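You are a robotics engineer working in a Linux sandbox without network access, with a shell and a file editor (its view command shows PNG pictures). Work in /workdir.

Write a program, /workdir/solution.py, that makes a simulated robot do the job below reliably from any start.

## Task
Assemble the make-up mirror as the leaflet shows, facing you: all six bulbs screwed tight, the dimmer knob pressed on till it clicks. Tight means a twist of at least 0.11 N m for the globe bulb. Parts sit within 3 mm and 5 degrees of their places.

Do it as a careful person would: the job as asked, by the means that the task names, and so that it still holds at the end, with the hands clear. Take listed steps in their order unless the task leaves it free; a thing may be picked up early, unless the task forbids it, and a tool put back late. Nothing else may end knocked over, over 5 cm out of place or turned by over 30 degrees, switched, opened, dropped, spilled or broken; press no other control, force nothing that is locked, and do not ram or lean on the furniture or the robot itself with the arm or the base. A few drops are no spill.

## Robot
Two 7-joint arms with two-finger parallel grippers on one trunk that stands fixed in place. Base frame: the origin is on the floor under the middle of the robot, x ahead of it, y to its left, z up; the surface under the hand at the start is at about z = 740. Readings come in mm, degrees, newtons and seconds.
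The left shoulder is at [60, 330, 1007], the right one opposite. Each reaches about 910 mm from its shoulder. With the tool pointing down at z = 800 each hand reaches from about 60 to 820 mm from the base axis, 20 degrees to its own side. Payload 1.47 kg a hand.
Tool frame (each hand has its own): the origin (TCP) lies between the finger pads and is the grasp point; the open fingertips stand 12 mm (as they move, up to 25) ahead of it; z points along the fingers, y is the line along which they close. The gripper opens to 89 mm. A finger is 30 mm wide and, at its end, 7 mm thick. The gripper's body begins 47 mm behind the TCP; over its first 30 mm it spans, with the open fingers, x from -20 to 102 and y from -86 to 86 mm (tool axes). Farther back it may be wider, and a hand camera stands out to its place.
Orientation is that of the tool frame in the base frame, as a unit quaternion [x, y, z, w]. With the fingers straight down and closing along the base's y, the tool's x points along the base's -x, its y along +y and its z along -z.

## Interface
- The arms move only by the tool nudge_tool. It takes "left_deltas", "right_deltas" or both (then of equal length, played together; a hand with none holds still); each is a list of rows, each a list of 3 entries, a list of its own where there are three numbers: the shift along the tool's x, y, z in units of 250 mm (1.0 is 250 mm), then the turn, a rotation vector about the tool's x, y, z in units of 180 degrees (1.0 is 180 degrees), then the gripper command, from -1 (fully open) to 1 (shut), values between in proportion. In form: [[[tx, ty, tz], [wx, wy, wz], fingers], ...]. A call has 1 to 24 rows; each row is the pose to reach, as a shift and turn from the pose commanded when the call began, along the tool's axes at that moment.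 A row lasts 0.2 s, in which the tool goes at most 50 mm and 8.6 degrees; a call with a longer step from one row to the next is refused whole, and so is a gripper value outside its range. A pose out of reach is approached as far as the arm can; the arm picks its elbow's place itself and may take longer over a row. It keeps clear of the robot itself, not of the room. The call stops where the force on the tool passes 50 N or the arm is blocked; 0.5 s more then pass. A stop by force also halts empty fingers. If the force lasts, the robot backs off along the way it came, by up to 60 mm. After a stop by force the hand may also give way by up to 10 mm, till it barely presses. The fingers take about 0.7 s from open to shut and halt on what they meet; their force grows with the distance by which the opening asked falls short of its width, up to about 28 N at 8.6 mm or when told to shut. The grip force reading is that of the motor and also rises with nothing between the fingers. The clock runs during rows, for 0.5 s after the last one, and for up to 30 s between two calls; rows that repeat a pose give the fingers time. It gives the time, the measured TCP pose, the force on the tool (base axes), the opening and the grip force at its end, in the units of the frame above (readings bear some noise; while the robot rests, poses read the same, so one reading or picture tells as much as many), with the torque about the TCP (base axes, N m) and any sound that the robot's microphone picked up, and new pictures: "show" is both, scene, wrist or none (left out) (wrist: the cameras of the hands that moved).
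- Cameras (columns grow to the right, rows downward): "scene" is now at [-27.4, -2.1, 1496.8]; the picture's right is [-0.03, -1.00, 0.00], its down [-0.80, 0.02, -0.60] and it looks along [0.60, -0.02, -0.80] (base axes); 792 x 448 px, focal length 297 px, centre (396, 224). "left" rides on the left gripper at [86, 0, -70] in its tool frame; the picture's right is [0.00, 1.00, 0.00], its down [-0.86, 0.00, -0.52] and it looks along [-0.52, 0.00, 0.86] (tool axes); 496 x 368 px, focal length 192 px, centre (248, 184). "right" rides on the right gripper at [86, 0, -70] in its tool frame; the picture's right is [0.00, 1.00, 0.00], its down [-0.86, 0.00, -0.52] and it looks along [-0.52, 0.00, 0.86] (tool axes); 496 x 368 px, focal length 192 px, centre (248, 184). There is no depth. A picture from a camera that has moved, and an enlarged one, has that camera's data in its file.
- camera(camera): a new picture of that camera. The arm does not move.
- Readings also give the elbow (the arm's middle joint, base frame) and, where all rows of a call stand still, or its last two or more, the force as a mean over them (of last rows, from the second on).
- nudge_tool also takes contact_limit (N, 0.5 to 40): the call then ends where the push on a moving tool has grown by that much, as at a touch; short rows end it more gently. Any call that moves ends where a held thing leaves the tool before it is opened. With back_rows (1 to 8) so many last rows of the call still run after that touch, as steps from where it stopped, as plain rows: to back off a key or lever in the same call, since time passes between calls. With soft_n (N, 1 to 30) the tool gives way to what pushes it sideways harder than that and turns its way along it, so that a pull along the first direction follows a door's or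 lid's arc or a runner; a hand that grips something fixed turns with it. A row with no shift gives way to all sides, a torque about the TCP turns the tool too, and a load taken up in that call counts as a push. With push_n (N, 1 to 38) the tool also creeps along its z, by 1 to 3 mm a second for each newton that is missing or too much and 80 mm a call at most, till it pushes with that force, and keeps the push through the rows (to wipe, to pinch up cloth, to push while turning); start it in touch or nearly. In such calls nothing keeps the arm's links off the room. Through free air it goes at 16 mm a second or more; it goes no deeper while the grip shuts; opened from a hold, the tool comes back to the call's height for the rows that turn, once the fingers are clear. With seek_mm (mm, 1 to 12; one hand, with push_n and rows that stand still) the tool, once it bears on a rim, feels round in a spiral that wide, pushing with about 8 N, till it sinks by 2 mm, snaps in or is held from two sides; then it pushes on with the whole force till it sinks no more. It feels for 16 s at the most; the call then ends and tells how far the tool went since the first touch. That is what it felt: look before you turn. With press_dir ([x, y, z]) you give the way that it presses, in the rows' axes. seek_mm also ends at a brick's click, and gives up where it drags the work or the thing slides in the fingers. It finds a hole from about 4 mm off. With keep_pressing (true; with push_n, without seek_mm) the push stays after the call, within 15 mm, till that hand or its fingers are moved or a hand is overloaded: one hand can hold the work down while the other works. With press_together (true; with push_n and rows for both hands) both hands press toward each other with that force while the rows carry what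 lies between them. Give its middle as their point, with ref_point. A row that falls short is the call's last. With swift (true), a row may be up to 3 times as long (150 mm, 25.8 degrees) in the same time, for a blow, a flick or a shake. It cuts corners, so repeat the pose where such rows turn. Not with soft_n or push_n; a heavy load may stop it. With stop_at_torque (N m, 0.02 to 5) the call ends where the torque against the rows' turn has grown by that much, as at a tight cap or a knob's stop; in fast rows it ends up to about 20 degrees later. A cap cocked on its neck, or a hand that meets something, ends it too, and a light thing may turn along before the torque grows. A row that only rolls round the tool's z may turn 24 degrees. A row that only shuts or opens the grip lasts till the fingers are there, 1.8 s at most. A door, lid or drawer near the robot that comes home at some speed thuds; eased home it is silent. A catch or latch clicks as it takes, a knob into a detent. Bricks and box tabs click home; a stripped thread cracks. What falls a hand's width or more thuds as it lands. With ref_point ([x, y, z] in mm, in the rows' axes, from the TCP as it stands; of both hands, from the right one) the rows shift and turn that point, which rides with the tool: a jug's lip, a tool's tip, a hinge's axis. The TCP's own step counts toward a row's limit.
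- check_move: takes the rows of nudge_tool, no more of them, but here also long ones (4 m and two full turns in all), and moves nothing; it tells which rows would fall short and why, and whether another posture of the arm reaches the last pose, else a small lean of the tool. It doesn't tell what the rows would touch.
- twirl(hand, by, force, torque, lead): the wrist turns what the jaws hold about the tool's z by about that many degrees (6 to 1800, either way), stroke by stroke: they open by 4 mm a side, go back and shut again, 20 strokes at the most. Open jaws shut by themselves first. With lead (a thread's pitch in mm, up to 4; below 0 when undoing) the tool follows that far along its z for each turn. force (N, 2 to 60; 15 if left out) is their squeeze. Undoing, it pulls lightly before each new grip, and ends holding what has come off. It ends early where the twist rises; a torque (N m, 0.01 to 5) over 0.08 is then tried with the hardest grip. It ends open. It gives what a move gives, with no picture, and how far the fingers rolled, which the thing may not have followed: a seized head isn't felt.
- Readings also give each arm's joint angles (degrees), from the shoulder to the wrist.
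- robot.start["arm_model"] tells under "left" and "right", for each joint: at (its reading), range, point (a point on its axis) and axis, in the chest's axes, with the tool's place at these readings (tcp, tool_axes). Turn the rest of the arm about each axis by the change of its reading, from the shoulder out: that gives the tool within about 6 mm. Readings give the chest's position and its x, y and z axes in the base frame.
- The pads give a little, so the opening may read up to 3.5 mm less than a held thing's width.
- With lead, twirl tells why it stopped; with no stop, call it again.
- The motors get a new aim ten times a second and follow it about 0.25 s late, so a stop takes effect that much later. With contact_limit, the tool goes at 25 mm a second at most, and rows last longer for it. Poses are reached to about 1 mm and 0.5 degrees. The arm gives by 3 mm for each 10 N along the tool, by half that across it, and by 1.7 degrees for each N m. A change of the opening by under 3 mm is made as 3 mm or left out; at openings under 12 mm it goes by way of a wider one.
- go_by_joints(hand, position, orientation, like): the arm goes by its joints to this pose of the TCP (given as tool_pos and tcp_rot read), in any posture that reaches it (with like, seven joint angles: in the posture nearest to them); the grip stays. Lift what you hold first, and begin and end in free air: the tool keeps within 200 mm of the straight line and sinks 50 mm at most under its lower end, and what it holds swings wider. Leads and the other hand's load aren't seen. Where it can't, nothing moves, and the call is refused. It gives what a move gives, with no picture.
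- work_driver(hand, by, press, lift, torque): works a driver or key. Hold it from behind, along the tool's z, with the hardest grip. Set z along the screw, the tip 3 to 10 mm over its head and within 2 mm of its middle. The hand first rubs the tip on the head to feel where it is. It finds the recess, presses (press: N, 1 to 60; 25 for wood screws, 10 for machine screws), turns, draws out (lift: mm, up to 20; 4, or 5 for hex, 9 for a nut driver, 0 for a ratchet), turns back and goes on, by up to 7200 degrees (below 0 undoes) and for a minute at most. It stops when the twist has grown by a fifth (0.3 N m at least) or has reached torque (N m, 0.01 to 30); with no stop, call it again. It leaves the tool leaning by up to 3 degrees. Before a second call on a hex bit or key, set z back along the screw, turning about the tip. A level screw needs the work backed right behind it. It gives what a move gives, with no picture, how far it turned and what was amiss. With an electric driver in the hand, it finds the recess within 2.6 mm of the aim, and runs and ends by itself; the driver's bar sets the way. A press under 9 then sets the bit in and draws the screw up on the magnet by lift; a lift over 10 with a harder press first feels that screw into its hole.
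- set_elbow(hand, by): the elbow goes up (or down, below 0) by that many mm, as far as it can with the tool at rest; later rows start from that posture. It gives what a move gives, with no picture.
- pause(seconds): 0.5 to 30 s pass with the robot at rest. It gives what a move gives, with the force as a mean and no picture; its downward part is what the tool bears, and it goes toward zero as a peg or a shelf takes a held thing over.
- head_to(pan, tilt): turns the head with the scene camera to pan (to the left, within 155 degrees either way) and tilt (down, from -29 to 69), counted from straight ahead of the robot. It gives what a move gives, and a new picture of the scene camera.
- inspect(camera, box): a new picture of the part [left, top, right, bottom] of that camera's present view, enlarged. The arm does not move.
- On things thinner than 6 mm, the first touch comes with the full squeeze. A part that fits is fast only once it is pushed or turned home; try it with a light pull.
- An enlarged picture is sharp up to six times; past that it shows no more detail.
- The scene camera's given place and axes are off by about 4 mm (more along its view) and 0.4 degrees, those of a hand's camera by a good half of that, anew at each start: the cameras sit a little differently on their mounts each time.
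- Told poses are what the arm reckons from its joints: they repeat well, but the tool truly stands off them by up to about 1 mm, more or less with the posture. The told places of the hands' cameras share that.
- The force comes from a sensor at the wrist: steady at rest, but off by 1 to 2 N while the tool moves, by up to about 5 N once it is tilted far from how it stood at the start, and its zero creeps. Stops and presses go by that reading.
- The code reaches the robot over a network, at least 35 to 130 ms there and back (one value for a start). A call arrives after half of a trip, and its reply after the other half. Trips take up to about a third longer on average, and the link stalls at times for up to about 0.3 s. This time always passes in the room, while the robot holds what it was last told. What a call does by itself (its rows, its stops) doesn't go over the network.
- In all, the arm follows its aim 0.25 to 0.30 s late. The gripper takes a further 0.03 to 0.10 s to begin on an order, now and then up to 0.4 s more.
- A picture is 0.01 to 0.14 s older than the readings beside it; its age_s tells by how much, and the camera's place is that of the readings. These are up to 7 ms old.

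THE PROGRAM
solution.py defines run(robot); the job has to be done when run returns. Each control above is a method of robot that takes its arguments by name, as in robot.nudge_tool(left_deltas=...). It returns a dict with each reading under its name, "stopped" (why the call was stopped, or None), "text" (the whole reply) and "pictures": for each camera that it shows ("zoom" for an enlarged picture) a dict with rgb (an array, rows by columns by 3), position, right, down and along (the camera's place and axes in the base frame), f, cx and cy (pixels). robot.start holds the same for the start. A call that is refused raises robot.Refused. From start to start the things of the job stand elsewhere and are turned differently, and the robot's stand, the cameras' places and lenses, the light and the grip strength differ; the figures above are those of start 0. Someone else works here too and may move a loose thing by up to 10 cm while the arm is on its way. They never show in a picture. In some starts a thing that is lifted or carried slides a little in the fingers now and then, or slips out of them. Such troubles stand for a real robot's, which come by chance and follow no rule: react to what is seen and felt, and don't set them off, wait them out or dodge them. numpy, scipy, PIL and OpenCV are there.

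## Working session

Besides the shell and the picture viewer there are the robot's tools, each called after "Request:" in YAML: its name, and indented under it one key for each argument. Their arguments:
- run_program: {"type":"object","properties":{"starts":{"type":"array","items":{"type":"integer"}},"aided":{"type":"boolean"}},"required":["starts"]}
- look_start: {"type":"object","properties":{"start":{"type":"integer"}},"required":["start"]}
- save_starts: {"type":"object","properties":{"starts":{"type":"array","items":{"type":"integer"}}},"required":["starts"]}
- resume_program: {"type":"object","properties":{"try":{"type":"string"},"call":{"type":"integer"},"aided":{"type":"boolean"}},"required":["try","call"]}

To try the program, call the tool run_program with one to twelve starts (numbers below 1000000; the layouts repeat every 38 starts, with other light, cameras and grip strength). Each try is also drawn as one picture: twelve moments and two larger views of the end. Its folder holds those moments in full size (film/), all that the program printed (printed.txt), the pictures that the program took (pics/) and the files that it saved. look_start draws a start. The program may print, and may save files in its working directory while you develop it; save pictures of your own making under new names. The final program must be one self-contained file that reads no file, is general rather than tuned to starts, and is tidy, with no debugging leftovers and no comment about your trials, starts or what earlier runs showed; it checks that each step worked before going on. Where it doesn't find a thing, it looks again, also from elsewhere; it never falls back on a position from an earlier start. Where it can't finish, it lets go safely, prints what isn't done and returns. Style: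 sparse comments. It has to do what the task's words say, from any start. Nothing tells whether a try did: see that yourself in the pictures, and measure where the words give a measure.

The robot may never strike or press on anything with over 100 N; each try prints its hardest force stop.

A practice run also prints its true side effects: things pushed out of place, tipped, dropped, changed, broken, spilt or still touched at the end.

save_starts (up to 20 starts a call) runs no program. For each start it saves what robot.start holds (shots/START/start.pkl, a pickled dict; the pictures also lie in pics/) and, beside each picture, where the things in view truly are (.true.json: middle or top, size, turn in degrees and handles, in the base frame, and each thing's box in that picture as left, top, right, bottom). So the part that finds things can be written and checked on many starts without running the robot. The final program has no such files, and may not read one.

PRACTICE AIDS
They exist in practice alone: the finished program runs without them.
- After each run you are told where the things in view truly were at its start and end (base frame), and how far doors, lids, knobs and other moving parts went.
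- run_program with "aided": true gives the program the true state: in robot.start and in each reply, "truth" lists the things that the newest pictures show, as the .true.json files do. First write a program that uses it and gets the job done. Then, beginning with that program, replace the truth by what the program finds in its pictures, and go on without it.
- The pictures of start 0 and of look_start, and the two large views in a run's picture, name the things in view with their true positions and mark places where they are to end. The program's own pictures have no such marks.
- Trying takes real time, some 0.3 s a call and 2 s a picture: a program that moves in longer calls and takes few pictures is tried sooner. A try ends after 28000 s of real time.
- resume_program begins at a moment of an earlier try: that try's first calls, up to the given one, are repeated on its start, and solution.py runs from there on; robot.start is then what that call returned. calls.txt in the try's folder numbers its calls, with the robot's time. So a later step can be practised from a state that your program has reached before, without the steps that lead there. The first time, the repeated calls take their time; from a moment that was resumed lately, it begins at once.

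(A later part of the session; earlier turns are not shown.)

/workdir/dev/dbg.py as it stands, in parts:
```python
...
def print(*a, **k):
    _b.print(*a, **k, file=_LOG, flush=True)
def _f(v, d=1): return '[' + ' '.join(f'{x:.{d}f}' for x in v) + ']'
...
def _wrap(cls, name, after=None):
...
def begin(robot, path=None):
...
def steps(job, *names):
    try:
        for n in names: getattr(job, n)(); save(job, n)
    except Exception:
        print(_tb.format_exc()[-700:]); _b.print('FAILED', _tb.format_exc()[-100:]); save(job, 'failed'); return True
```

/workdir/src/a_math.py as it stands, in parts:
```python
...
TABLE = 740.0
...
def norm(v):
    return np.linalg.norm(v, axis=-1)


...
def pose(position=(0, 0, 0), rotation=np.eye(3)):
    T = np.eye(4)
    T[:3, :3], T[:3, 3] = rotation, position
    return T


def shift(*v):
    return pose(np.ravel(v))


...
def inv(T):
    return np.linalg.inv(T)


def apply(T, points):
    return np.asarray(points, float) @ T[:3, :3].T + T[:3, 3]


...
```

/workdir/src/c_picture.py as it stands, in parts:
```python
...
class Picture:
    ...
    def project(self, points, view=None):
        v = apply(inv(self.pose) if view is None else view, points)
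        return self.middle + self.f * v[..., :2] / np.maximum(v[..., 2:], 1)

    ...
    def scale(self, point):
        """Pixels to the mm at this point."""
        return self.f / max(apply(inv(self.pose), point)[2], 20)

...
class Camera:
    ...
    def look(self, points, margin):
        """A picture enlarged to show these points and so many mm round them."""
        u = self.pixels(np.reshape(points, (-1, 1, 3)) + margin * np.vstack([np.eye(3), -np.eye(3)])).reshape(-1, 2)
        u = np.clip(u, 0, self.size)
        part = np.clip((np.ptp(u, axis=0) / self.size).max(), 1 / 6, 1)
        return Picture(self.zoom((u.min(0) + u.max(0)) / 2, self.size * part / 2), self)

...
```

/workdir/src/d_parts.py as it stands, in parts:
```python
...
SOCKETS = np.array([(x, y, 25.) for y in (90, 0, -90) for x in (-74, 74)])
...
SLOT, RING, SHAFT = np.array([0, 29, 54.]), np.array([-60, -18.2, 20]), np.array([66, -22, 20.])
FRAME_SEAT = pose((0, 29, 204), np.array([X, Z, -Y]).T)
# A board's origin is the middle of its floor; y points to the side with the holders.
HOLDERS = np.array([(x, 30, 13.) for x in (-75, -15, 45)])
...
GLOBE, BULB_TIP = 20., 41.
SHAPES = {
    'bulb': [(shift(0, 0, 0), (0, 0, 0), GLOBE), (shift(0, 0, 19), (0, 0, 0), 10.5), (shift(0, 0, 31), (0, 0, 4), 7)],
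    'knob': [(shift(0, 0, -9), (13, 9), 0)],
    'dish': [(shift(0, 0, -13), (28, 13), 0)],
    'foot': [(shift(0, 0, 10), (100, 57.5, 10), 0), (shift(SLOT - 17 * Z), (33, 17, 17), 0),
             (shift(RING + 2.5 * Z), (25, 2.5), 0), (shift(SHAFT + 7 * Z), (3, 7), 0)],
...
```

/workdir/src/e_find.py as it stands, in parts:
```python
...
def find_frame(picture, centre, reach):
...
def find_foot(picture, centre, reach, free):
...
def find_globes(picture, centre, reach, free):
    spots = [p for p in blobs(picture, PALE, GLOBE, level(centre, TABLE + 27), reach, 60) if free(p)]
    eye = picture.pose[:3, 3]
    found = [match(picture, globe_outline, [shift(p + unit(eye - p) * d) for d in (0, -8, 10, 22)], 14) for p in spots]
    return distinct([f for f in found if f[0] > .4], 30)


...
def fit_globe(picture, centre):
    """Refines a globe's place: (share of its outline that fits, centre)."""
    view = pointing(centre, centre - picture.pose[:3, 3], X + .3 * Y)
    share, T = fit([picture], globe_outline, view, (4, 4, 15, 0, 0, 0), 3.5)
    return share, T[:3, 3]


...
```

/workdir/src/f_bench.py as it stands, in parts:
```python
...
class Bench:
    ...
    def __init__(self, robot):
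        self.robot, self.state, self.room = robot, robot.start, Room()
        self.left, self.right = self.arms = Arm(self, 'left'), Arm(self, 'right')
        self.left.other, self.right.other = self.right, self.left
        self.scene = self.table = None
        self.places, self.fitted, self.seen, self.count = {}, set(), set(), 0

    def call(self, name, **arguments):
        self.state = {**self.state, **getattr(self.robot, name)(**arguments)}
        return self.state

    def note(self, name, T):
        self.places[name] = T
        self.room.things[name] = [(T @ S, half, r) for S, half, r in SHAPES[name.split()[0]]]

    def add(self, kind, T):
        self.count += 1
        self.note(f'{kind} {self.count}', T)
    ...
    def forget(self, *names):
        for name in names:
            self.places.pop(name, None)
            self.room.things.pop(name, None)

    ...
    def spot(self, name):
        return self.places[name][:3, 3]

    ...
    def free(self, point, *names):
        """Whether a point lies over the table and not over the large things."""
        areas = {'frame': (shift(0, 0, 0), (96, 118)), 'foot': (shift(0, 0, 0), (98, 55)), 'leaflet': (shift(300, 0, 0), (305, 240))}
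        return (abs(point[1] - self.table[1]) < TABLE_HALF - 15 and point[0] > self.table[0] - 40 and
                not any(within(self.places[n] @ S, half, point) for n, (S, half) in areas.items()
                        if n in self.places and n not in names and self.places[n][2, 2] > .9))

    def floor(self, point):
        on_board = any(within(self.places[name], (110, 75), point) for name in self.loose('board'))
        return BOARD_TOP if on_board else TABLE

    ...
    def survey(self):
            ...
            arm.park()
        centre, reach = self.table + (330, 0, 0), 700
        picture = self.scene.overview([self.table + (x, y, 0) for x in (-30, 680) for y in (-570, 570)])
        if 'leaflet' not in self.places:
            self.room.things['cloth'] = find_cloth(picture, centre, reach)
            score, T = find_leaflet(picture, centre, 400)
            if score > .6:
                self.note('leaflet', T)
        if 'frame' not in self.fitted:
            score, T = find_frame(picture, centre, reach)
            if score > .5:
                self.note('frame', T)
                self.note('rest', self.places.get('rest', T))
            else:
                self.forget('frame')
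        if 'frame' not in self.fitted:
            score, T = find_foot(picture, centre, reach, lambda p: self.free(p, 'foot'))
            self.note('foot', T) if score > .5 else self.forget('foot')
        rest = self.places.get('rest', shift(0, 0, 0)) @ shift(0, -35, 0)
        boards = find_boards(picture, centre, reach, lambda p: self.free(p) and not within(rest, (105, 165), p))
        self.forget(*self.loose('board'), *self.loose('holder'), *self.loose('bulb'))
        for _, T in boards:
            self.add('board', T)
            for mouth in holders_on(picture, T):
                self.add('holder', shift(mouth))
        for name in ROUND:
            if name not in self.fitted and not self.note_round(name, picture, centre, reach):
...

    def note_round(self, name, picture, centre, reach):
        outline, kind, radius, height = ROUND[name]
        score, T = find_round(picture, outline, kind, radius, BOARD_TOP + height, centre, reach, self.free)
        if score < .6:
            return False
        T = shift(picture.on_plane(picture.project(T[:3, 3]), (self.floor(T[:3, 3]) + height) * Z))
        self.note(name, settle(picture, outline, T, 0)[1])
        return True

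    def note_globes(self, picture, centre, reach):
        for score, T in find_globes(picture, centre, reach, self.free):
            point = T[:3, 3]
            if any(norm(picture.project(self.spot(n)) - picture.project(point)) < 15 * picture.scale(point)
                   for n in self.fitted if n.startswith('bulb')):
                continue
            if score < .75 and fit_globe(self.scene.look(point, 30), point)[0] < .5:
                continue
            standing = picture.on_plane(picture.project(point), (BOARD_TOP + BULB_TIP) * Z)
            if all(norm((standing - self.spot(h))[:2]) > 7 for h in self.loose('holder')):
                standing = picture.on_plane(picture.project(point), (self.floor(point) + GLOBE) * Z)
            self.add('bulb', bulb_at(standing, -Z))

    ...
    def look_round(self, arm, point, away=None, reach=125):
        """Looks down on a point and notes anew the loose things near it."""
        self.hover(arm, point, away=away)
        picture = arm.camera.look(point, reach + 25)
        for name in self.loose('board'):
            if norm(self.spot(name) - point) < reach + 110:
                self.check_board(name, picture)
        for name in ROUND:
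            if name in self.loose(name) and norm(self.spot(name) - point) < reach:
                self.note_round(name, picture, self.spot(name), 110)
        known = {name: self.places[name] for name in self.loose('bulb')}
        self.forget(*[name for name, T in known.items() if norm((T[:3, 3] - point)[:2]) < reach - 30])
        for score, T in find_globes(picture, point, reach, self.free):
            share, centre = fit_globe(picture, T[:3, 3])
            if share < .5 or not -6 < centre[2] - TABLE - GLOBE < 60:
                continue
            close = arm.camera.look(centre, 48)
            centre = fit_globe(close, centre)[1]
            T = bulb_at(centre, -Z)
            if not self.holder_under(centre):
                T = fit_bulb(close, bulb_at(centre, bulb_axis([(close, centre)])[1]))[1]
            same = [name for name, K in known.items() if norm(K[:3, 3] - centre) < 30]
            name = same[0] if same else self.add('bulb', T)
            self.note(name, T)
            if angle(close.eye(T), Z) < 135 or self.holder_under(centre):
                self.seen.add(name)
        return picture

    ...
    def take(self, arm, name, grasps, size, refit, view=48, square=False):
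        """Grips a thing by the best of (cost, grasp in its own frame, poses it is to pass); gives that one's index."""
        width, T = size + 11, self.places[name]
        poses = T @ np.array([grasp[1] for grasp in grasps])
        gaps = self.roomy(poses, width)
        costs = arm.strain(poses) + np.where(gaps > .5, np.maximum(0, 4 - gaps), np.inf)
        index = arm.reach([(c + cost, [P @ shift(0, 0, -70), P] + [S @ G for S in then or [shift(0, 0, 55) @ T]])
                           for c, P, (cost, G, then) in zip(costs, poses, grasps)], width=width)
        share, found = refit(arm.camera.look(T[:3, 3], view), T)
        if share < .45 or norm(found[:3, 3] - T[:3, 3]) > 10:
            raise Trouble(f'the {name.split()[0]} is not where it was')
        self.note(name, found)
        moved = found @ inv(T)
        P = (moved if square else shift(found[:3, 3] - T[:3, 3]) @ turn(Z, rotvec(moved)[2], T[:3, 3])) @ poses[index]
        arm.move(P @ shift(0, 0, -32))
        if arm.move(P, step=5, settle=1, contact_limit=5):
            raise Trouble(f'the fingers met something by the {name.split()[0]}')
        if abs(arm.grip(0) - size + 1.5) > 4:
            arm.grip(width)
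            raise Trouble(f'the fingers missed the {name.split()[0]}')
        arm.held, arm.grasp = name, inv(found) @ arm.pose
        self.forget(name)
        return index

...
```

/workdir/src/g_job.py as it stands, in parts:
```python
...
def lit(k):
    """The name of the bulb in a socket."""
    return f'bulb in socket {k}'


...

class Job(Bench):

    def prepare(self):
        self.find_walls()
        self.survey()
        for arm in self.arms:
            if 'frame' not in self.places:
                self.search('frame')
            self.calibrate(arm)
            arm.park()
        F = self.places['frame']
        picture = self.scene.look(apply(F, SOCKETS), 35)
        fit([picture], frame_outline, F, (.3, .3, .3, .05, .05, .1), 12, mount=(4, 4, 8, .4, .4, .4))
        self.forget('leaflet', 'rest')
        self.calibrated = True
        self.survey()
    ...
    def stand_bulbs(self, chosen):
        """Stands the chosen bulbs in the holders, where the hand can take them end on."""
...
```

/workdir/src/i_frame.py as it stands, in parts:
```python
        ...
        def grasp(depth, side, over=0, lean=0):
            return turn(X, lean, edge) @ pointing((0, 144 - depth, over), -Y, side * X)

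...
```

```bash
cd /workdir; cat src/j_bulbs.py src/k_run.py; cat dev/dbg.py dev/mk.sh dev/lg.sh dev/e10.py dev/off.py
```

```text
    # -- 5: the bulbs

    def fetch_bulb(self, arm, name):
        """Takes a standing bulb end on and draws it out of its holder."""
        floor = self.spot(self.holder_under(self.spot(name))) - 13 * Z

        def refit(picture, T):
            share, centre = fit_globe(picture, match(picture, globe_outline, [shift(T[:3, 3])], 12, 1)[1][:3, 3])
            leans = norm((centre - floor)[:2]) > 3.5
            return share, pointing(centre, floor - centre if leans else -Z, T[:3, 0])

        self.note(name, bulb_at(level(self.spot(name), floor[2] + BULB_TIP), -Z))
        grasps = [(0, turn(Z, roll) @ shift(0, 0, -END_DEPTH), None) for roll in range(0, 360, 15)]
        self.take(arm, name, grasps, 2 * GLOBE, refit, square=True)
        arm.move(arm.pose @ shift(0, 0, -20), arm.pose @ shift(0, 0, -70), step=20, settle=1)

    def check_bulb(self, arm):
        """Looks how a bulb held end on sits in the fingers."""
        picture = arm.camera.look(apply(arm.load, [0 * Z, 22 * Z]), 27)
        share, B = fit_held(picture, arm.load)
        if abs(arm.opening - 2 * GLOBE + 1.5) > 5:
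            raise Slipped('the bulb left the fingers')
        if share < .45:
            raise Trouble('the bulb is not seen in the fingers')
        arm.grasp = inv(pointing(B[:3, 3], B[:3, 2], arm.pose[:3, 0])) @ arm.pose

    def socket(self, k, mouth=None):
        """A socket's pose; a seen mouth tells how the frame leans in its slot."""
        if mouth is None:
            return self.places['frame'] @ shift(SOCKETS[k])
        M = self.places['foot'] @ FRAME_SEAT @ shift(SOCKETS[k])
        lean = np.degrees((apply(inv(M), mouth)[2] + 1) / (SOCKETS[k] - TONGUE_END)[1])
        M = pose(mouth, (M @ turn(X, np.clip(lean, -2.3, 2.3)))[:3, :3])
        self.note('frame', M @ shift(-SOCKETS[k]))
        return M

    def face_socket(self, arm, k, grasp, width=None):
        """Brings the hand before a socket, with room for long strokes; gives their first roll and their span."""
        M, rolls = self.socket(k), np.arange(0, 675, 15)
        gaps = self.roomy([facing(M, TIGHT + END_DEPTH, roll) for roll in rolls], 50, skip=('frame', lit(k)))
        sweeps = [(first, span, gaps[(rolls >= first) & (rolls <= first + span)].min())
                  for span in (300, 255, 210, 165) for first in rolls[:24]]
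        ways = [(3000 / span + max(0, 12 - gap) / 3 if gap > 4 else np.inf,
                 [facing(M, out, first + roll) @ grasp for out, roll in ((85, 0), (LOOSE, 0), (LOOSE, span / 2), (TIGHT, span))])
                for first, span, gap in sweeps]
        return sweeps[arm.reach(ways, width=width)][:2]

    def see_socket(self, arm, k):
        M = self.socket(k)
        picture = arm.camera.look(M[:3, 3], 32)
        M = match(picture, mouth_outline, [M @ shift(0, 0, out) for out in (0, -6, 6, -12, 12)], 12, 1)[1]
        share, M = fit([picture], mouth_outline, M, (4, 4, 6, 0, 0, 0), 1.5)
        if share < .55:
            raise Trouble('a socket is not where it was')
        return self.socket(k, M[:3, 3])

    def standing_out(self, arm):
        """How far the held globe is seen to stand out from the socket."""
        share, out = fit_collar(arm.camera.look(apply(arm.load, LOOSE * Z), 26), arm.load)
        return out if share > .5 else np.nan

    def start_thread(self, arm, k, first, span):
        """Sets the held bulb into a socket and turns it till the thread holds it against a light pull."""
        for push in (1, 1.5, 2, 2.5):
            M = self.see_socket(arm, k)
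            self.check_bulb(arm)
            axis = inv(arm.grasp)
            arm.move(facing(M, 44, first) @ arm.grasp, step=15, settle=1)
            arm.move(facing(M, LOOSE - push, first) @ arm.grasp, step=1.5, settle=1, contact_limit=4)
            if not self.standing_out(arm) > LOOSE + 1.5:
                start = arm.pose
                cocked = arm.roll(span, span * LEAD, 8, axis, stop_at_torque=.12)
                before, turned = self.standing_out(arm), rolled(start, arm.pose)
                if not cocked:
                    resisted = arm.move(arm.pose @ shift(0, 0, -2.5), step=1.25, settle=1, contact_limit=4)
                    if resisted or self.standing_out(arm) < before + 1.2:
                        return turned
                arm.roll(-turned, -turned * LEAD, 8, axis)
            if arm.move(facing(M, 50, first) @ arm.grasp, step=2, contact_limit=4):
                return 0
            arm.move(facing(M, 85, first) @ arm.grasp, settle=1)
        raise Trouble('a bulb does not catch in its socket')

    def regrip(self, arm, k, first, aim):
        """Shuts the open fingers on a globe that sits in its socket."""
        out = max(TIGHT, LOOSE - self.turned[k] * LEAD)
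        B = facing(self.socket(k), out, first)
        share, B = fit_limb(arm.camera.look(B[:3, 3], 34), B, 12)
        if share < .55:
            raise Trouble('a bulb is not seen in its socket')
        B = facing(self.socket(k, apply(B, out * Z)), out, first)
        self.note(lit(k), B)
        arm.move(B @ shift(-aim), step=15, settle=1)
        idle = arm.twist
        if abs(arm.grip(0) - 2 * GLOBE + 1.5) > 4:
            raise Trouble('the fingers missed a bulb')
        return idle

    def tighten(self, arm, k, first, span, aim):
        """Turns a started bulb stroke by stroke, at last in small steps, till it holds the twist."""
        seated = self.turned[k] > FREE_TURNS + 150
        for _ in range(14):
            idle, start = self.regrip(arm, k, first, aim), arm.pose
            for pace, end in ((22, min(span, FREE_TURNS - self.turned[k])), (8, span)):
                rest = end - rolled(start, arm.pose)
                if rest > 2 * pace and not seated:
                    seated = arm.roll(rest, rest * LEAD, pace, stop_at_torque=.12)
            steps = 0
            while seated and rolled(start, arm.pose) < span and idle - arm.twist < TWIST:
                arm.roll(3, pace=3)
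                steps += 1
                seated = steps < 3 or idle - arm.twist > .06
            held, turned = arm.twist, rolled(start, arm.pose)
            self.turned[k] += turned
            arm.grip(49)
            if arm.twist - held > TWIST - .02 and self.turned[k] > FREE_TURNS:
                self.tight.add(k)
                return arm.move(arm.pose @ shift(0, 0, -65), step=25)
            seated = seated or arm.twist - held > .09
            arm.roll(-turned)
        raise Trouble('a bulb does not come tight')

    def fit_bulb(self):
        """Screws in one more bulb."""
        for k in set(self.turned) - self.tight:
            arm = self.arms[k % 2]
            arm.other.park()
            return self.tighten(arm, k, *self.face_socket(arm, k, shift(0, 0, -END_DEPTH), 49), END_DEPTH * Z)
        name = self.next_bulb()
        arm = self.arms_by(self.spot(name))[0]
        k = max(set(range(6)) - self.tight, key=lambda k: (self.arms[k % 2] is arm, k))
        self.fetch_bulb(arm, name)
        first, span = self.face_socket(arm, k, arm.grasp)
        start = facing(self.socket(k), 0, first)
        self.turned[k] = self.start_thread(arm, k, first, span)
        self.fitted.add(lit(k))
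        arm.grip(49)
        arm.held = None
        arm.roll(-rolled(start, arm.pose))
        self.tighten(arm, k, first, span, inv(arm.grasp)[1, 3] * Y + END_DEPTH * Z)

    def next_bulb(self):
        """The name of a bulb that stands in a holder and has been looked at."""
        for _ in range(6):
            if not self.loose('bulb'):
                self.search('bulb')
            standing = [name for name in self.loose('bulb') if name not in self.lying()]
            if not standing:
                self.stand_bulbs(self.lying)
                continue
            name = min(standing, key=lambda n: (self.arms_by(self.spot(n))[0].parked, self.spot(n)[0]))
            arm = self.arms_by(self.spot(name))[0]
            arm.other.park()
            if name in self.seen:
                return name
            self.look_round(arm, self.spot(name))
        raise Trouble('no bulb can be taken end on')

    # -- setbacks

    def search(self, kind):
        """Looks for a missing thing with the scene camera, then with the hands' cameras."""
        self.survey()
        for arm in self.arms:
            for x, y in ((130, 380), (330, 380), (480, 160), (330, 130), (130, 130)):
                if self.loose(kind):
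                    return
                point = self.table + (x, y * arm.sign, 0)
                try:
                    picture = self.look_round(arm, point, reach=190)
                except Cramped:
                    continue
                if kind in ROUND:
                    self.note_round(kind, picture, point, 190)
                elif kind != 'bulb':
                    self.note_large(kind, picture, point, 190)
            arm.park()
        if not self.loose(kind):
            raise Trouble(f'no {kind} is to be seen')

    def set_down(self, arm):
        """Puts the held thing back where it was taken, or failing that straight down."""
        T = arm.source
        try:
            if arm.held == 'frame':
                return self.lay_frame(arm)
            if arm.held != 'foot':
                arm.travel(*[shift(0, 0, up) @ T @ arm.grasp for up in (60, 0)])
                arm.move(shift(0, 0, 17) @ T @ arm.grasp, step=20)
                if self.holder_under(T[:3, 3]):
                    arm.insert(T, -Z, 6)
        except Slipped:
            return
        except Trouble as trouble:
            print(f'Setback: {trouble}.')
        arm.move(shift(0, 0, TABLE - arm.pose[2, 3]) @ arm.pose, step=5, contact_limit=2.5)

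    def clear_hand(self, arm):
        """Lets go of what the hand holds and draws it back from what is near."""
        if arm.held and arm.opening > 10:
            self.set_down(arm)
        arm.held = None
        if arm.width < arm.opening - 3:
            arm.grip(min(89, arm.opening + 10))
        if self.room.hand_clearance(arm.pose, arm.balls()) < 30:
            arm.move(arm.pose @ shift(0, 0, -65), step=15, contact_limit=15)

    def next_step(self):
        if not self.calibrated:
            return self.prepare
        for name, step in (('foot', self.turn_foot), ('knob', self.fit_knob), ('dish', self.fit_dish), ('frame', self.fit_frame)):
            if name not in self.fitted:
                return step if name in self.places else lambda: self.search(name)
        return self.fit_bulb if len(self.tight) < 6 else None

    def work(self):
        """Takes the steps in their order; after a setback it clears the hands, looks again and goes on."""
        in_a_row, unsure = 0, False
        while in_a_row < 6 and self.setbacks < 25:
            try:
                if unsure:
                    for arm in self.arms:
                        self.clear_hand(arm)
                    self.survey()
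                    unsure = False
                step = self.next_step()
                if step is None:
                    self.survey()
                    if self.next_step() is None:
                        return
                else:
                    step()
                    in_a_row = 0
            except (Trouble, self.robot.Refused) as trouble:
                print(f'Setback: {trouble}.')
                in_a_row, unsure, self.setbacks = in_a_row + 1, True, self.setbacks + 1

    def finish(self):
        for arm in self.arms:
            for act in (lambda: self.clear_hand(arm), arm.park):
                try:
                    act()
                except (Trouble, self.robot.Refused) as trouble:
                    print(f'Setback: {trouble}.')
        undone = [f'the {name} is not in place' for name in ('foot', 'knob', 'dish', 'frame') if name not in self.fitted]
        undone += [f'{6 - len(self.tight)} of the bulbs are not tight'] * (len(self.tight) < 6)
        print('Not done: ' + '; '.join(undone) + '.' if undone else 'The mirror is assembled and all six bulbs are tight.')


def run(robot):
    job = Job(robot)
    try:
        job.work()
    finally:
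        job.finish()


# ---- development only
import time as _time, pickle as _pickle, builtins as _b, os as _os, traceback as _tb
np.set_printoptions(precision=2, suppress=True, linewidth=200)
_LOG = None if _os.environ.get('FAKE') else open('log.txt', 'w')
def print(*a, **k):
    _b.print(*a, **k, file=_LOG, flush=True)
def _f(v, d=1): return '[' + ' '.join(f'{x:.{d}f}' for x in v) + ']'
def _call(job, name, **k):
    r = getattr(job.robot, name)(**k); job.state = r = {**job.state, **r}; job.calls = getattr(job, 'calls', 0) + 1
    for t in r.get('truth') or []:
        if name in ('inspect', 'camera'): job.__dict__.setdefault('truths', []).append((job.calls, t))
    if name in ('inspect', 'camera'):
        if k['camera'] != 'scene' and name == 'inspect' and _os.environ.get('CAMLOG', ''):
            print('   cam', _f((inv(getattr(job, k['camera']).pose) @ camera_pose(r['pictures']['zoom']))[:3, 3], 2))
        return r
    h = k.get('hand') or ('left' if 'left_deltas' in k else 'right' if 'right_deltas' in k else getattr(job, '_h', 'left'))
    job._h = h
    extra = [l for l in r['text'].split('\n') if not l.startswith(('t:', 'left_', 'right_', 'chest', 'head pan', 'truth', 'left joints', 'right joints'))]
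    o = ' '.join(f'{a}={b}' for a, b in k.items() if a not in ('left_deltas', 'right_deltas', 'hand', 'position', 'orientation', 'like', 'press_dir', 'ref_point'))
    n = len(k.get(h + '_deltas', []))
    print(f"#{job.calls} t={r['t']} {name[:4]}{n or ''} {h[0].upper()} {o} p={_f(r[h+'_tool_pos'])} F={_f(r[h+'_contact_force'])} T={_f(r[h+'_torque'],2)} op={r[h+'_opening']} q={_f(r[h+'_joint angles'],0)}", ' | '.join(extra)[:300])
    return r
Bench.call = _call
def _wrap(cls, name, after=None):
    f = getattr(cls, name)
    def g(self, *a, **k):
        print(f'>> {name}', *[x.side if isinstance(x, Arm) else x for x in a if isinstance(x, (str, Arm))]); t = _time.process_time()
        try: r = f(self, *a, **k)
        except Trouble as e: print(f'!! {name}: {e}'); raise
        if after: after(self, r, *a)
        return r
    setattr(cls, name, g)
def tcentre(name, T):
    k = name.split()[0]
    return apply(T, {'bulb': (0, 0, 10.7), 'knob': (0, 0, -9), 'dish': (0, 0, -13), 'foot': (0, 0, 27), 'frame': (0, -31, 8), 'board': (0, 0, 2.5)}[k])
def versus(job, name, T, tag=''):
    """compares a pose with the newest truth"""
    key = {'bulb': 'globe', 'frame': 'mirror frame'}.get(name.split()[0], name.split()[0]); c = tcentre(name, T)
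    L = [(n, t) for n, t in getattr(job, 'truths', [])[-150:] if key in t['name']]
    if not L: return
    near = [(n, t) for n, t in L if norm(np.array(t['centre']) - c) < 25] or L
    n, t = max(near, key=lambda x: (x[0], -norm(np.array(x[1]['centre']) - c)))
    tilt = angle(T[:3, 2], -Z if key == 'globe' else Z)
    print(f"   {tag} {name} at {_f(c)} err {_f(c - t['centre'])} yaw {yaw_of(T):.1f}/{t['yaw']} tilt {tilt:.1f}/{t['tilt']} (#{n})")
def _places(job, r, *a):
    for n, T in job.places.items():
        if n.split()[0] in ('bulb', 'knob', 'dish', 'foot', 'frame') and n not in job.fitted and (not a or norm(T[:3, 3] - a[1]) < 150): versus(job, n, T)
_wrap(Bench, 'survey', _places); _wrap(Bench, 'look_round', _places)
_wrap(Bench, 'calibrate', lambda j, r, arm: (print('   mount', arm.camera.mount), versus(j, 'frame', j.places['frame'])))
_wrap(Bench, 'take', lambda j, r, arm, *a: print('   grasp', _f(inv(arm.grasp)[:3, 3]), 'axis', _f(arm.grasp[2, :3], 2), 'tool', _f(arm.pose[:3, 2], 2)))
_wrap(Job, 'look_at_foot', lambda j, r, *a: versus(j, 'foot', r))
_wrap(Bench, 'check_hold', lambda j, r, arm, *a: (print('   grasp', _f(inv(arm.grasp)[:3, 3]), 'axis', _f(arm.grasp[2, :3], 2)), versus(j, arm.held, arm.load)))
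for _n in ('stand_bulb', 'turn_foot', 'fit_knob', 'fit_dish', 'fit_frame', 'fit_bulb', 'recover'):
    if hasattr(Job, _n): _wrap(Job, _n)
def save(job, tag):
    S = {k: v for k, v in job.__dict__.items() if not callable(v) and k not in ('robot', 'left', 'right', 'arms', 'scene', 'room', 'truths', 'state')}
    D = dict(S=S, things=job.room.things, start=job.first, lens=job.scene.lens, smount=job.scene.mount, state={k: v for k, v in job.state.items() if k != 'pictures'},
             arms=[dict(mount=a.camera.mount, **{k: v for k, v in a.__dict__.items() if k not in ('job', 'room', 'chain', 'camera', 'other')}) for a in job.arms])
    S.pop('first'); _pickle.dump(D, open(f'state_{tag}.pkl', 'wb')); print(f'== saved {tag} at call {job.calls}')
def begin(robot, path=None):
    if not path:
        job = Job(robot); job.first = robot.start; return job
    D = _pickle.load(open(path, 'rb')); now = robot.start
    class R:
        start, Refused = D['start'], robot.Refused
        def __getattr__(s, n): return getattr(robot, n)
    job = Job(R()); job.first = D['start']; job.state = {**D['state'], **now, 'pictures': {'scene': D['lens']}}
    job.scene = Camera(job, 'scene', lambda: np.eye(4)); job.scene.mount = D['smount']; job.__dict__.update(D['S']); job.room.things = D['things']
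    for a, d in zip(job.arms, D['arms']): a.camera.mount = d.pop('mount'); a.__dict__.update(d)
    return job
def steps(job, *names):
    try:
        for n in names: getattr(job, n)(); save(job, n)
    except Exception:
        print(_tb.format_exc()[-700:]); _b.print('FAILED', _tb.format_exc()[-100:]); save(job, 'failed'); return True
cd /workdir; cat src/*.py dev/dbg.py dev/$1.py > solution.py; python3 -c "import ast;ast.parse(open('solution.py').read())"
# usage: lg.sh run from to [width]
sed -n "${2:-1},${3:-\$}p" /workdir/runs/$1/log.txt | sed 's/ q=\[[^]]*\]//; s/the force on the tool changed by as much as was asked.*/TOUCH/; s/ (left hand)//; s/ (right hand)//' | cut -c1-${4:-170}
def run(robot):
    job = begin(robot); job.stand_all = lambda: job.stand_bulbs(job.lying)
    steps(job, 'prepare', 'turn_foot', 'fit_knob', 'fit_dish', 'fit_frame'); job.call('camera', camera='scene')
"""offline: load a saved job state"""
exec(open('/workdir/dev/vt.py').read())
exec(open('/workdir/dev/dbg.py').read())
class Dummy:
    class Refused(Exception): pass
    start = {}
def load(run, tag): return begin(Dummy(), f'/workdir/runs/{run}/state_{tag}.pkl')
```

```bash
cd /workdir; grep -h -o "heard[^|]*" runs/*/log.txt | sort | uniq -c | sort -rn | head; ls runs | tail -12; ls runs/022_start0 runs/022_start0/pics | tail -22; cat dev/e14.py | head -40; cat dev/vt.py
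```

```text
      2 heard: snap
016_start0
016_start1
017_start1
018_start0
018_start1
019_start0
020_start0
021_start0
022_start0
023_start0
024_start0
025_start0
film.png
log.txt
pics
printed.txt
solution.py
state_framed.pkl

runs/022_start0/pics:
179_zoom.json
179_zoom.png
190_zoom.json
190_zoom.png
200_zoom.json
200_zoom.png
210_zoom.json
210_zoom.png
220_zoom.json
220_zoom.png
230_zoom.json
230_zoom.png
240_zoom.json
240_zoom.png
def run(robot):
    job = begin(robot, '/workdir/runs/024_start0/state_turned.pkl'); arm = job.right; job.calls = 236
    M, first, span = job.M, job.first_roll, job.span
    held = inv(arm.grasp)[:3, 3]; total = 300; back = 300
    for stroke in range(6):
        arm.grip(48); arm.roll(-back)
        share, B = fit_limb(arm.camera.look(apply(arm.pose, 8 * Z), 28), arm.pose @ shift(0, 0, 8))
        g = apply(inv(arm.pose), B[:3, 3]); print('   globe', f'{share:.2f}', _f(g, 2), _f(apply(inv(M), B[:3, 3]), 2))
        arm.move(facing(pose(B[:3, 3], M[:3, :3]), 0, first) @ shift(0, -.6, -8), settle=1)
        arm.grip(0); arm.grasp = shift(0, -.6, -8); job.gap(arm, total)
        q0 = arm.pose; stopped = False; back = 0
        for part in range(2):
            q0 = arm.pose; stopped = arm.roll(150, 150 / 144, 8, stop_at_torque=.12); d = rotvec(inv(q0) @ arm.pose)[2]; back += d; total += d
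            if stopped: break
        print('total', total)
        if stopped: break
    save(job, 'snug'); arm.force(); job.gap(arm, total)
    for i in range(8):
        arm.roll(3, 0, 3); arm.force(); job.gap(arm)
        if arm.reading('torque')[0] < -.42: break
    arm.grip(48); arm.force()
"""offline vision test helpers"""
import os; os.environ['FAKE']='1'; os.environ['OMP_NUM_THREADS']='1'
import glob, json, re, time, pickle
from PIL import Image
exec(''.join(open(f).read() for f in sorted(glob.glob('/workdir/src/*.py'))))
np.set_printoptions(precision=2, suppress=True, linewidth=200)
class Cam:
    def __init__(s): s.mount = np.zeros(6)
def shot(f):
    p = json.load(open(f.replace('.png', '.json'))); p['rgb'] = np.array(Image.open(f).convert('RGB')); return p
def pic(f, cam=None):
    s = shot(f); p = Picture(s, cam or Cam()); p.rgb = s['rgb']; p.name = f; return p
def zooms(d): return sorted(glob.glob(d + '/pics/*_zoom.png'))
def draw(p, items, sc=2, crop=None):
    im = cv2.resize(p.rgb, None, fx=sc, fy=sc, interpolation=cv2.INTER_CUBIC); U = []
    for outline, T in items:
        e, u, n = p.trace(outline(p.eye(T)), T); U.append(u)
        for a, b in zip(u, n):
            q = ((a + .5) * sc - .5); cv2.circle(im, tuple((q * 8).astype(int)), 8, (0, 255, 255), -1, cv2.LINE_AA, 3)
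    if crop and len(np.vstack(U)):
        U = np.vstack(U) * sc; c = (U.min(0) + U.max(0)) / 2; im = cv2.getRectSubPix(im, (crop, crop), tuple(map(float, c)))
    return im
def sheet(ims, cols, out='/workdir/v/a.png'):
    h = max(i.shape[0] for i in ims); w = max(i.shape[1] for i in ims); S = np.zeros((h * ((len(ims) + cols - 1) // cols), w * cols, 3), 'u1')
    for k, i in enumerate(ims): S[k // cols * h:k // cols * h + i.shape[0], k % cols * w:k % cols * w + i.shape[1]] = i
    Image.fromarray(S).save(out)
def label(im, t): im = np.ascontiguousarray(im); cv2.putText(im, t, (3, 14), 0, .45, (255, 255, 0), 1, cv2.LINE_AA); return im
def survey(d):
    """scene overview, calibration pictures and close-ups of an e9 run"""
    Z_ = zooms(d); T = json.load(open(d + '/truth.json')); names = [l.split(None, 2)[2].strip() for l in open(d + '/log.txt') if l.startswith('PIC')]
    st = int(d.split('start')[-1]); cams = {'left': Cam(), 'right': Cam()}; out = dict(truth=T, cal={'left': [], 'right': []}, close=[], cams=cams, scene=[f for f in Z_[:4]])
    c = [t for t in T if t['name'] == 'mirror frame'][0]; k = 4
    nl = sum(1 for n in names if 'foot' not in n and json.loads(n[n.index('['):])[1] > c['centre'][1])
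    for h, ns in (('left', names[:nl]), ('right', names[nl:])):
        out['cal'][h] = [pic(f, cams[h]) for f in Z_[k:k + 3]]; k += 3
        for n in ns:
            cc = json.loads(n[n.index('['):]); out['close'].append(([t for t in T if t['centre'] == cc][0], pic(Z_[k], cams[h]))); k += 1
    out['F'] = flat(*c['centre'][:2], 781, c['yaw']) @ shift(0, 31, 0); return out
def misses(p, outline, T, window=1.5):
    """signed edge misses in mm (outward +), edges"""
    edges, u, normals = p.trace(outline(p.eye(T)), T); k = p.f / apply(inv(p.pose) @ T, edges[:, :3])[:, 2]
    m, b = p.edges_near(u, normals, edges[:, 9:], max(3, window * k.mean()))
    return m / k, b, edges
def tune(make, x0, cases, steps, rounds=2):
    """cases(outline) -> [(picture, T)]; coordinate search on robust miss"""
    def cost(x):
        o = make(*x); m = np.concatenate([misses(p, o, T)[0] for p, T in cases(o)]); return np.mean(1 - np.exp(-(m / .5) ** 2)), np.median(np.abs(m))
    x = np.array(x0, float); best = cost(x)
    for r in range(rounds):
        for i in range(len(x)):
            for sg in (1, -1):
                while steps[i]:
                    y = x.copy(); y[i] += sg * steps[i] / (r + 1); c = cost(y)
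                    if c[0] < best[0] - 1e-3: x, best = y, c
                    else: break
        print(x, best)
    return x
def surveys():
    Ss = [survey(d) for d in sorted(glob.glob('/workdir/runs/010*'))]
    for S in Ss:
        for hd in ('left', 'right'):
            P = S['cal'][hd]; fit(P, frame_outline, S['F'], (8, 8, .7, .1, .1, 2), 6, mount=(2.5, 2.5, 5, .25, .25, .25))
    return Ss
def tpose(t):
    c = t['centre']; n = t['name']
    if 'foot' in n: return flat(c[0], c[1], TABLE, t['yaw'])
    if 'knob' in n or 'dish' in n: return flat(c[0], c[1], t['foot_top_z'][1], t['yaw'])
    if 'board' in n: return flat(c[0], c[1], BOARD_TOP, t['yaw'] + 90)
def mosaic(files, f=900):
    shots = [shot(x) for x in files]; W, H = 1650, 760; middle = np.array([825., 330]); canvas = np.full((H, W, 3), 110, np.uint8)
    for sh in sorted(shots, key=lambda s: s['f']):
        s = f / sh['f']; place = np.c_[s * np.eye(2), middle - .5 - s * (np.array([sh['cx'], sh['cy']]) - .5)]
        cv2.warpAffine(sh['rgb'], place, (W, H), canvas, borderMode=cv2.BORDER_TRANSPARENT)
    p = Picture({**shots[0], 'rgb': canvas, 'f': f, 'cx': middle[0], 'cy': middle[1]}, Cam()); p.rgb = canvas; return p
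def overviews():
    for d in sorted(glob.glob('/workdir/runs/010*')) + [x for x in sorted(glob.glob('/workdir/runs/009*')) if int(x.split('start')[1]) not in (1, 6, 11, 14)]:
        yield d, mosaic(zooms(d)[:4]), json.load(open(d + '/truth.json'))
```

```bash
cd /workdir; (git --version && git init -q src 2>/dev/null && cd src && git add -A && git -c user.name=x -c user.email=x@x commit -qm base) ; python3 - <<'EOF'
import re
def sub(f, a, b, n=1):
    s = open(f).read(); assert s.count(a) >= 1, (f, a[:60]); assert n != 1 or s.count(a) == 1, (f, a[:60], s.count(a)); open(f, 'w').write(s.replace(a, b))
F='src/f_bench.py'
sub('src/d_parts.py', """FRAME_SEAT = pose((0, 29, 204), np.array([X, Z, -Y]).T)
""", """SEATS = {'knob': shift(SHAFT + 19 * Z), 'dish': shift(RING + 26 * Z), 'frame': pose((0, 29, 204), np.array([X, Z, -Y]).T)}
""")
for f in ('h_foot','i_frame','j_bulbs'):
    s=open(f'src/{f}.py').read().replace('FRAME_SEAT', "SEATS['frame']"); open(f'src/{f}.py','w').write(s)
sub(F, """        self.places, self.fitted, self.seen, self.count = {}, set(), set(), 0
""", """        self.places, self.fitted, self.seen = {}, set(), set()
        self.count = self.setbacks = self.snaps = 0
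""")
sub(F, """**arguments)}
        return self.state
""", """**arguments)}
        self.snaps += 'heard: snap' in self.state['text']
        return self.state
""")
sub(F, """        self.room.things[name] = [(T @ S, half, r) for S, half, r in SHAPES[name.split()[0]]]
""", """        self.room.things[name] = [(T @ S, half, r) for S, half, r in SHAPES[name.split()[0]]]
        for part in self.fitted & set(SEATS) if name == 'foot' else ():
            self.note(part, T @ SEATS[part])
""")
sub(F, """    def floor(self, point):""", """    def screened(self, picture, point):
        \"\"\"Whether the dish or the standing frame, which mirrors things, lies on the way from the camera to a point.\"\"\"
        way = point + (picture.pose[:3, 3] - point) * np.linspace(0, 1, 150)[:, None]
        screens = [('dish', (0, 0, -13), (18, 18, 18))] + [('frame', (0, 0, 30), (100, 122, 45))] * ('frame' in self.fitted)
        return any((np.abs(apply(inv(self.places[name]), way) - middle) < half).all(1).any()
                   for name, middle, half in screens if name in self.places)

    def floor(self, point):""")
s=open(F).read()
a=s.index("        if 'frame' not in self.fitted:\n            score, T = find_frame"); b=s.index("        rest = self.places.get('rest', shift(0, 0, 0))")
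s=s[:a]+"""        if 'frame' in self.fitted:
            self.note_mirror(picture)
        else:
            self.note_large('frame', picture, centre, reach)
            self.note_large('foot', picture, centre, reach)
"""+s[b:]
open(F,'w').write(s)
sub(F, """    def note_round(self, name, picture, centre, reach):""", """    def note_large(self, name, picture, centre, reach):
        if name == 'foot':
            score, T = find_foot(picture, centre, reach, lambda p: self.free(p, 'foot'))
        elif not any(arm.held == 'frame' for arm in self.arms):
            score, T = find_frame(picture, centre, reach)
        else:
            return
        if score < .5:
            self.forget(name)
        else:
            self.note(name, T)
            self.note('rest', self.places.get('rest', T)) if name == 'frame' else None

    def note_mirror(self, picture):
        pass

    def note_round(self, name, picture, centre, reach):""")
sub(F, """        for score, T in find_globes(picture, centre, reach, self.free):
            point = T[:3, 3]
            if any(norm(picture.project(self.spot(n)) - picture.project(point)) < 15 * picture.scale(point)
                   for n in self.fitted if n.startswith('bulb')):
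                continue
            if score < .75 and fit_globe(self.scene.look(point, 30), point)[0] < .5:
""", """        for score, T in find_globes(picture, centre, reach, self.free):
            point = T[:3, 3]
            if self.screened(picture, point) or score < .75 and fit_globe(self.scene.look(point, 30), point)[0] < .5:
""")
sub(F, "if share < .5 or not -6 < centre[2] - TABLE - GLOBE < 60:", "if share < .5 or not -6 < centre[2] - TABLE - GLOBE < 60 or self.screened(picture, centre):")
sub(F, "        arm.held, arm.grasp = name, inv(found) @ arm.pose\n", "        arm.held, arm.grasp, arm.source = name, inv(found) @ arm.pose, found\n")
sub('src/g_job.py', """class Job(Bench):

""", """class Job(Bench):

    def __init__(self, robot):
        super().__init__(robot)
        self.calibrated, self.arc = False, []
        self.turned, self.tight = {}, set()

""")
sub('dev/dbg.py', "job.calls = getattr(job, 'calls', 0) + 1\n", "job.calls = getattr(job, 'calls', 0) + 1; job.snaps += 'heard: snap' in r['text']\n")
EOF
cat >> dev/dbg.py <<'EOF'
def _show(name, f):
    def after(j, r, *a): print(f'   {name}:', f(j, r, *a))
    _wrap(Job, name, after)
_show('check_bulb', lambda j, r, arm: f"grasp {_f(inv(arm.grasp)[:3, 3], 2)} axis {_f(arm.grasp[2, :3], 3)}")
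_show('see_socket', lambda j, r, arm, k: f"{k} {_f(r[:3, 3])} z {_f(r[:3, 2], 3)} vs seat {_f(apply(inv(j.places['foot'] @ SEATS['frame'] @ shift(SOCKETS[k])), r[:3, 3]))}")
_show('face_socket', lambda j, r, *a: r)
_show('standing_out', lambda j, r, *a: f'{r:.1f}')
_show('start_thread', lambda j, r, *a: r)
_show('regrip', lambda j, r, arm, k, *a: f"idle {r:.3f} turned {j.turned[k]:.0f} at {_f(j.spot(lit(k)))}")
_show('tighten', lambda j, r, arm, k, *a: f"turned {j.turned[k]:.0f}")
EOF
python3 - <<'EOF'
s=open('/workdir/dev/dbg.py').read()
s=s.replace("def _wrap(cls, name, after=None):","def _wrap(cls, name, after=None, quiet=False):").replace("        print(f'>> {name}',","        quiet or print(f'>> {name}',").replace("_wrap(Job, name, after)","_wrap(Job, name, after, True)")
open('/workdir/dev/dbg.py','w').write(s)
EOF
cat > dev/e15.py <<'EOF'
def run(robot):
    job = begin(robot, '/workdir/runs/022_start0/state_framed.pkl'); job.calls = 205; job.forget('bulb 29'); job.fitted |= {'foot'}; job.calibrated = True
    print(job.fitted, list(job.places))
    job.stand_all = lambda: job.stand_bulbs(job.lying)
    steps(job, 'stand_all', 'fit_bulb', 'fit_bulb'); job.call('camera', camera='scene')
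EOF
sh dev/mk.sh e15
```

```text
bash: git: command not found
```

Request:
resume_program:
  try: "022_start0"
  call: 205
  aided: true

```text
start 0: the program ran to its end; ended at 412 s after 55 calls; force stops 0; side effects: bm bulb1 is still touched; bm bulb2 is still touched; picture: runs/026_start0/film.png
truly, at the start (base frame, mm): mirror foot middle [672.0, 16.0, 767.0], turned -113.0 degrees; mirror frame middle [435.0, 36.0, 789.0], turned -2.0 degrees; ring dish middle [582.0, 330.0, 761.0], turned -88.0 degrees; dimmer knob middle [565.0, -215.0, 757.0], turned -179.0 degrees; globe bulb middle [352.0, 247.0, 756.0], turned 23.0 degrees; globe bulb middle [514.0, 334.0, 764.0], turned -65.0 degrees; globe bulb middle [576.0, 245.0, 766.0], turned 118.0 degrees; globe bulb middle [625.0, -181.0, 764.0], turned 157.0 degrees; globe bulb middle [554.0, -101.0, 756.0], turned 68.0 degrees; globe bulb middle [386.0, -377.0, 756.0], turned 124.0 degrees; grey bulb board middle [554.0, 299.0, 750.0], turned -88.0 degrees; black bulb board middle [555.0, -235.0, 750.0], turned -90.0 degrees; frame rest middle [434.0, 32.0, 756.0], turned -92.0 degrees; bulb mirror leaflet middle [815.0, 420.0, 873.0], turned -92.0 degrees
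truly, at the end (base frame, mm): mirror foot middle [605.0, 21.0, 767.0], turned -90.0 degrees; mirror frame middle [627.0, 21.0, 913.0], turned -90.0 degrees; ring dish middle [587.0, 81.0, 773.0], turned -116.0 degrees; dimmer knob middle [584.0, -45.0, 770.0], turned -92.0 degrees; globe bulb middle [540.0, 270.0, 784.0], turned -145.0 degrees; globe bulb middle [481.0, 266.0, 778.0], turned 99.0 degrees; globe bulb middle [601.0, 272.0, 778.0], turned 66.0 degrees; globe bulb middle [624.0, -181.0, 764.0], turned 156.0 degrees; globe bulb middle [479.0, -205.0, 778.0], turned -31.0 degrees; globe bulb middle [386.0, -377.0, 756.0], turned 124.0 degrees; grey bulb board middle [554.0, 299.0, 750.0], turned -88.0 degrees; frame rest middle [434.0, 31.0, 756.0], turned -92.0 degrees; bulb mirror leaflet middle [815.0, 420.0, 873.0], turned -92.0 degrees; black bulb board middle [554.0, -234.0, 750.0], turned -90.0 degrees
FAILED rouble('a bulb does not go into its holder')
<run_path>.Trouble: a bulb does not go into its holder
```

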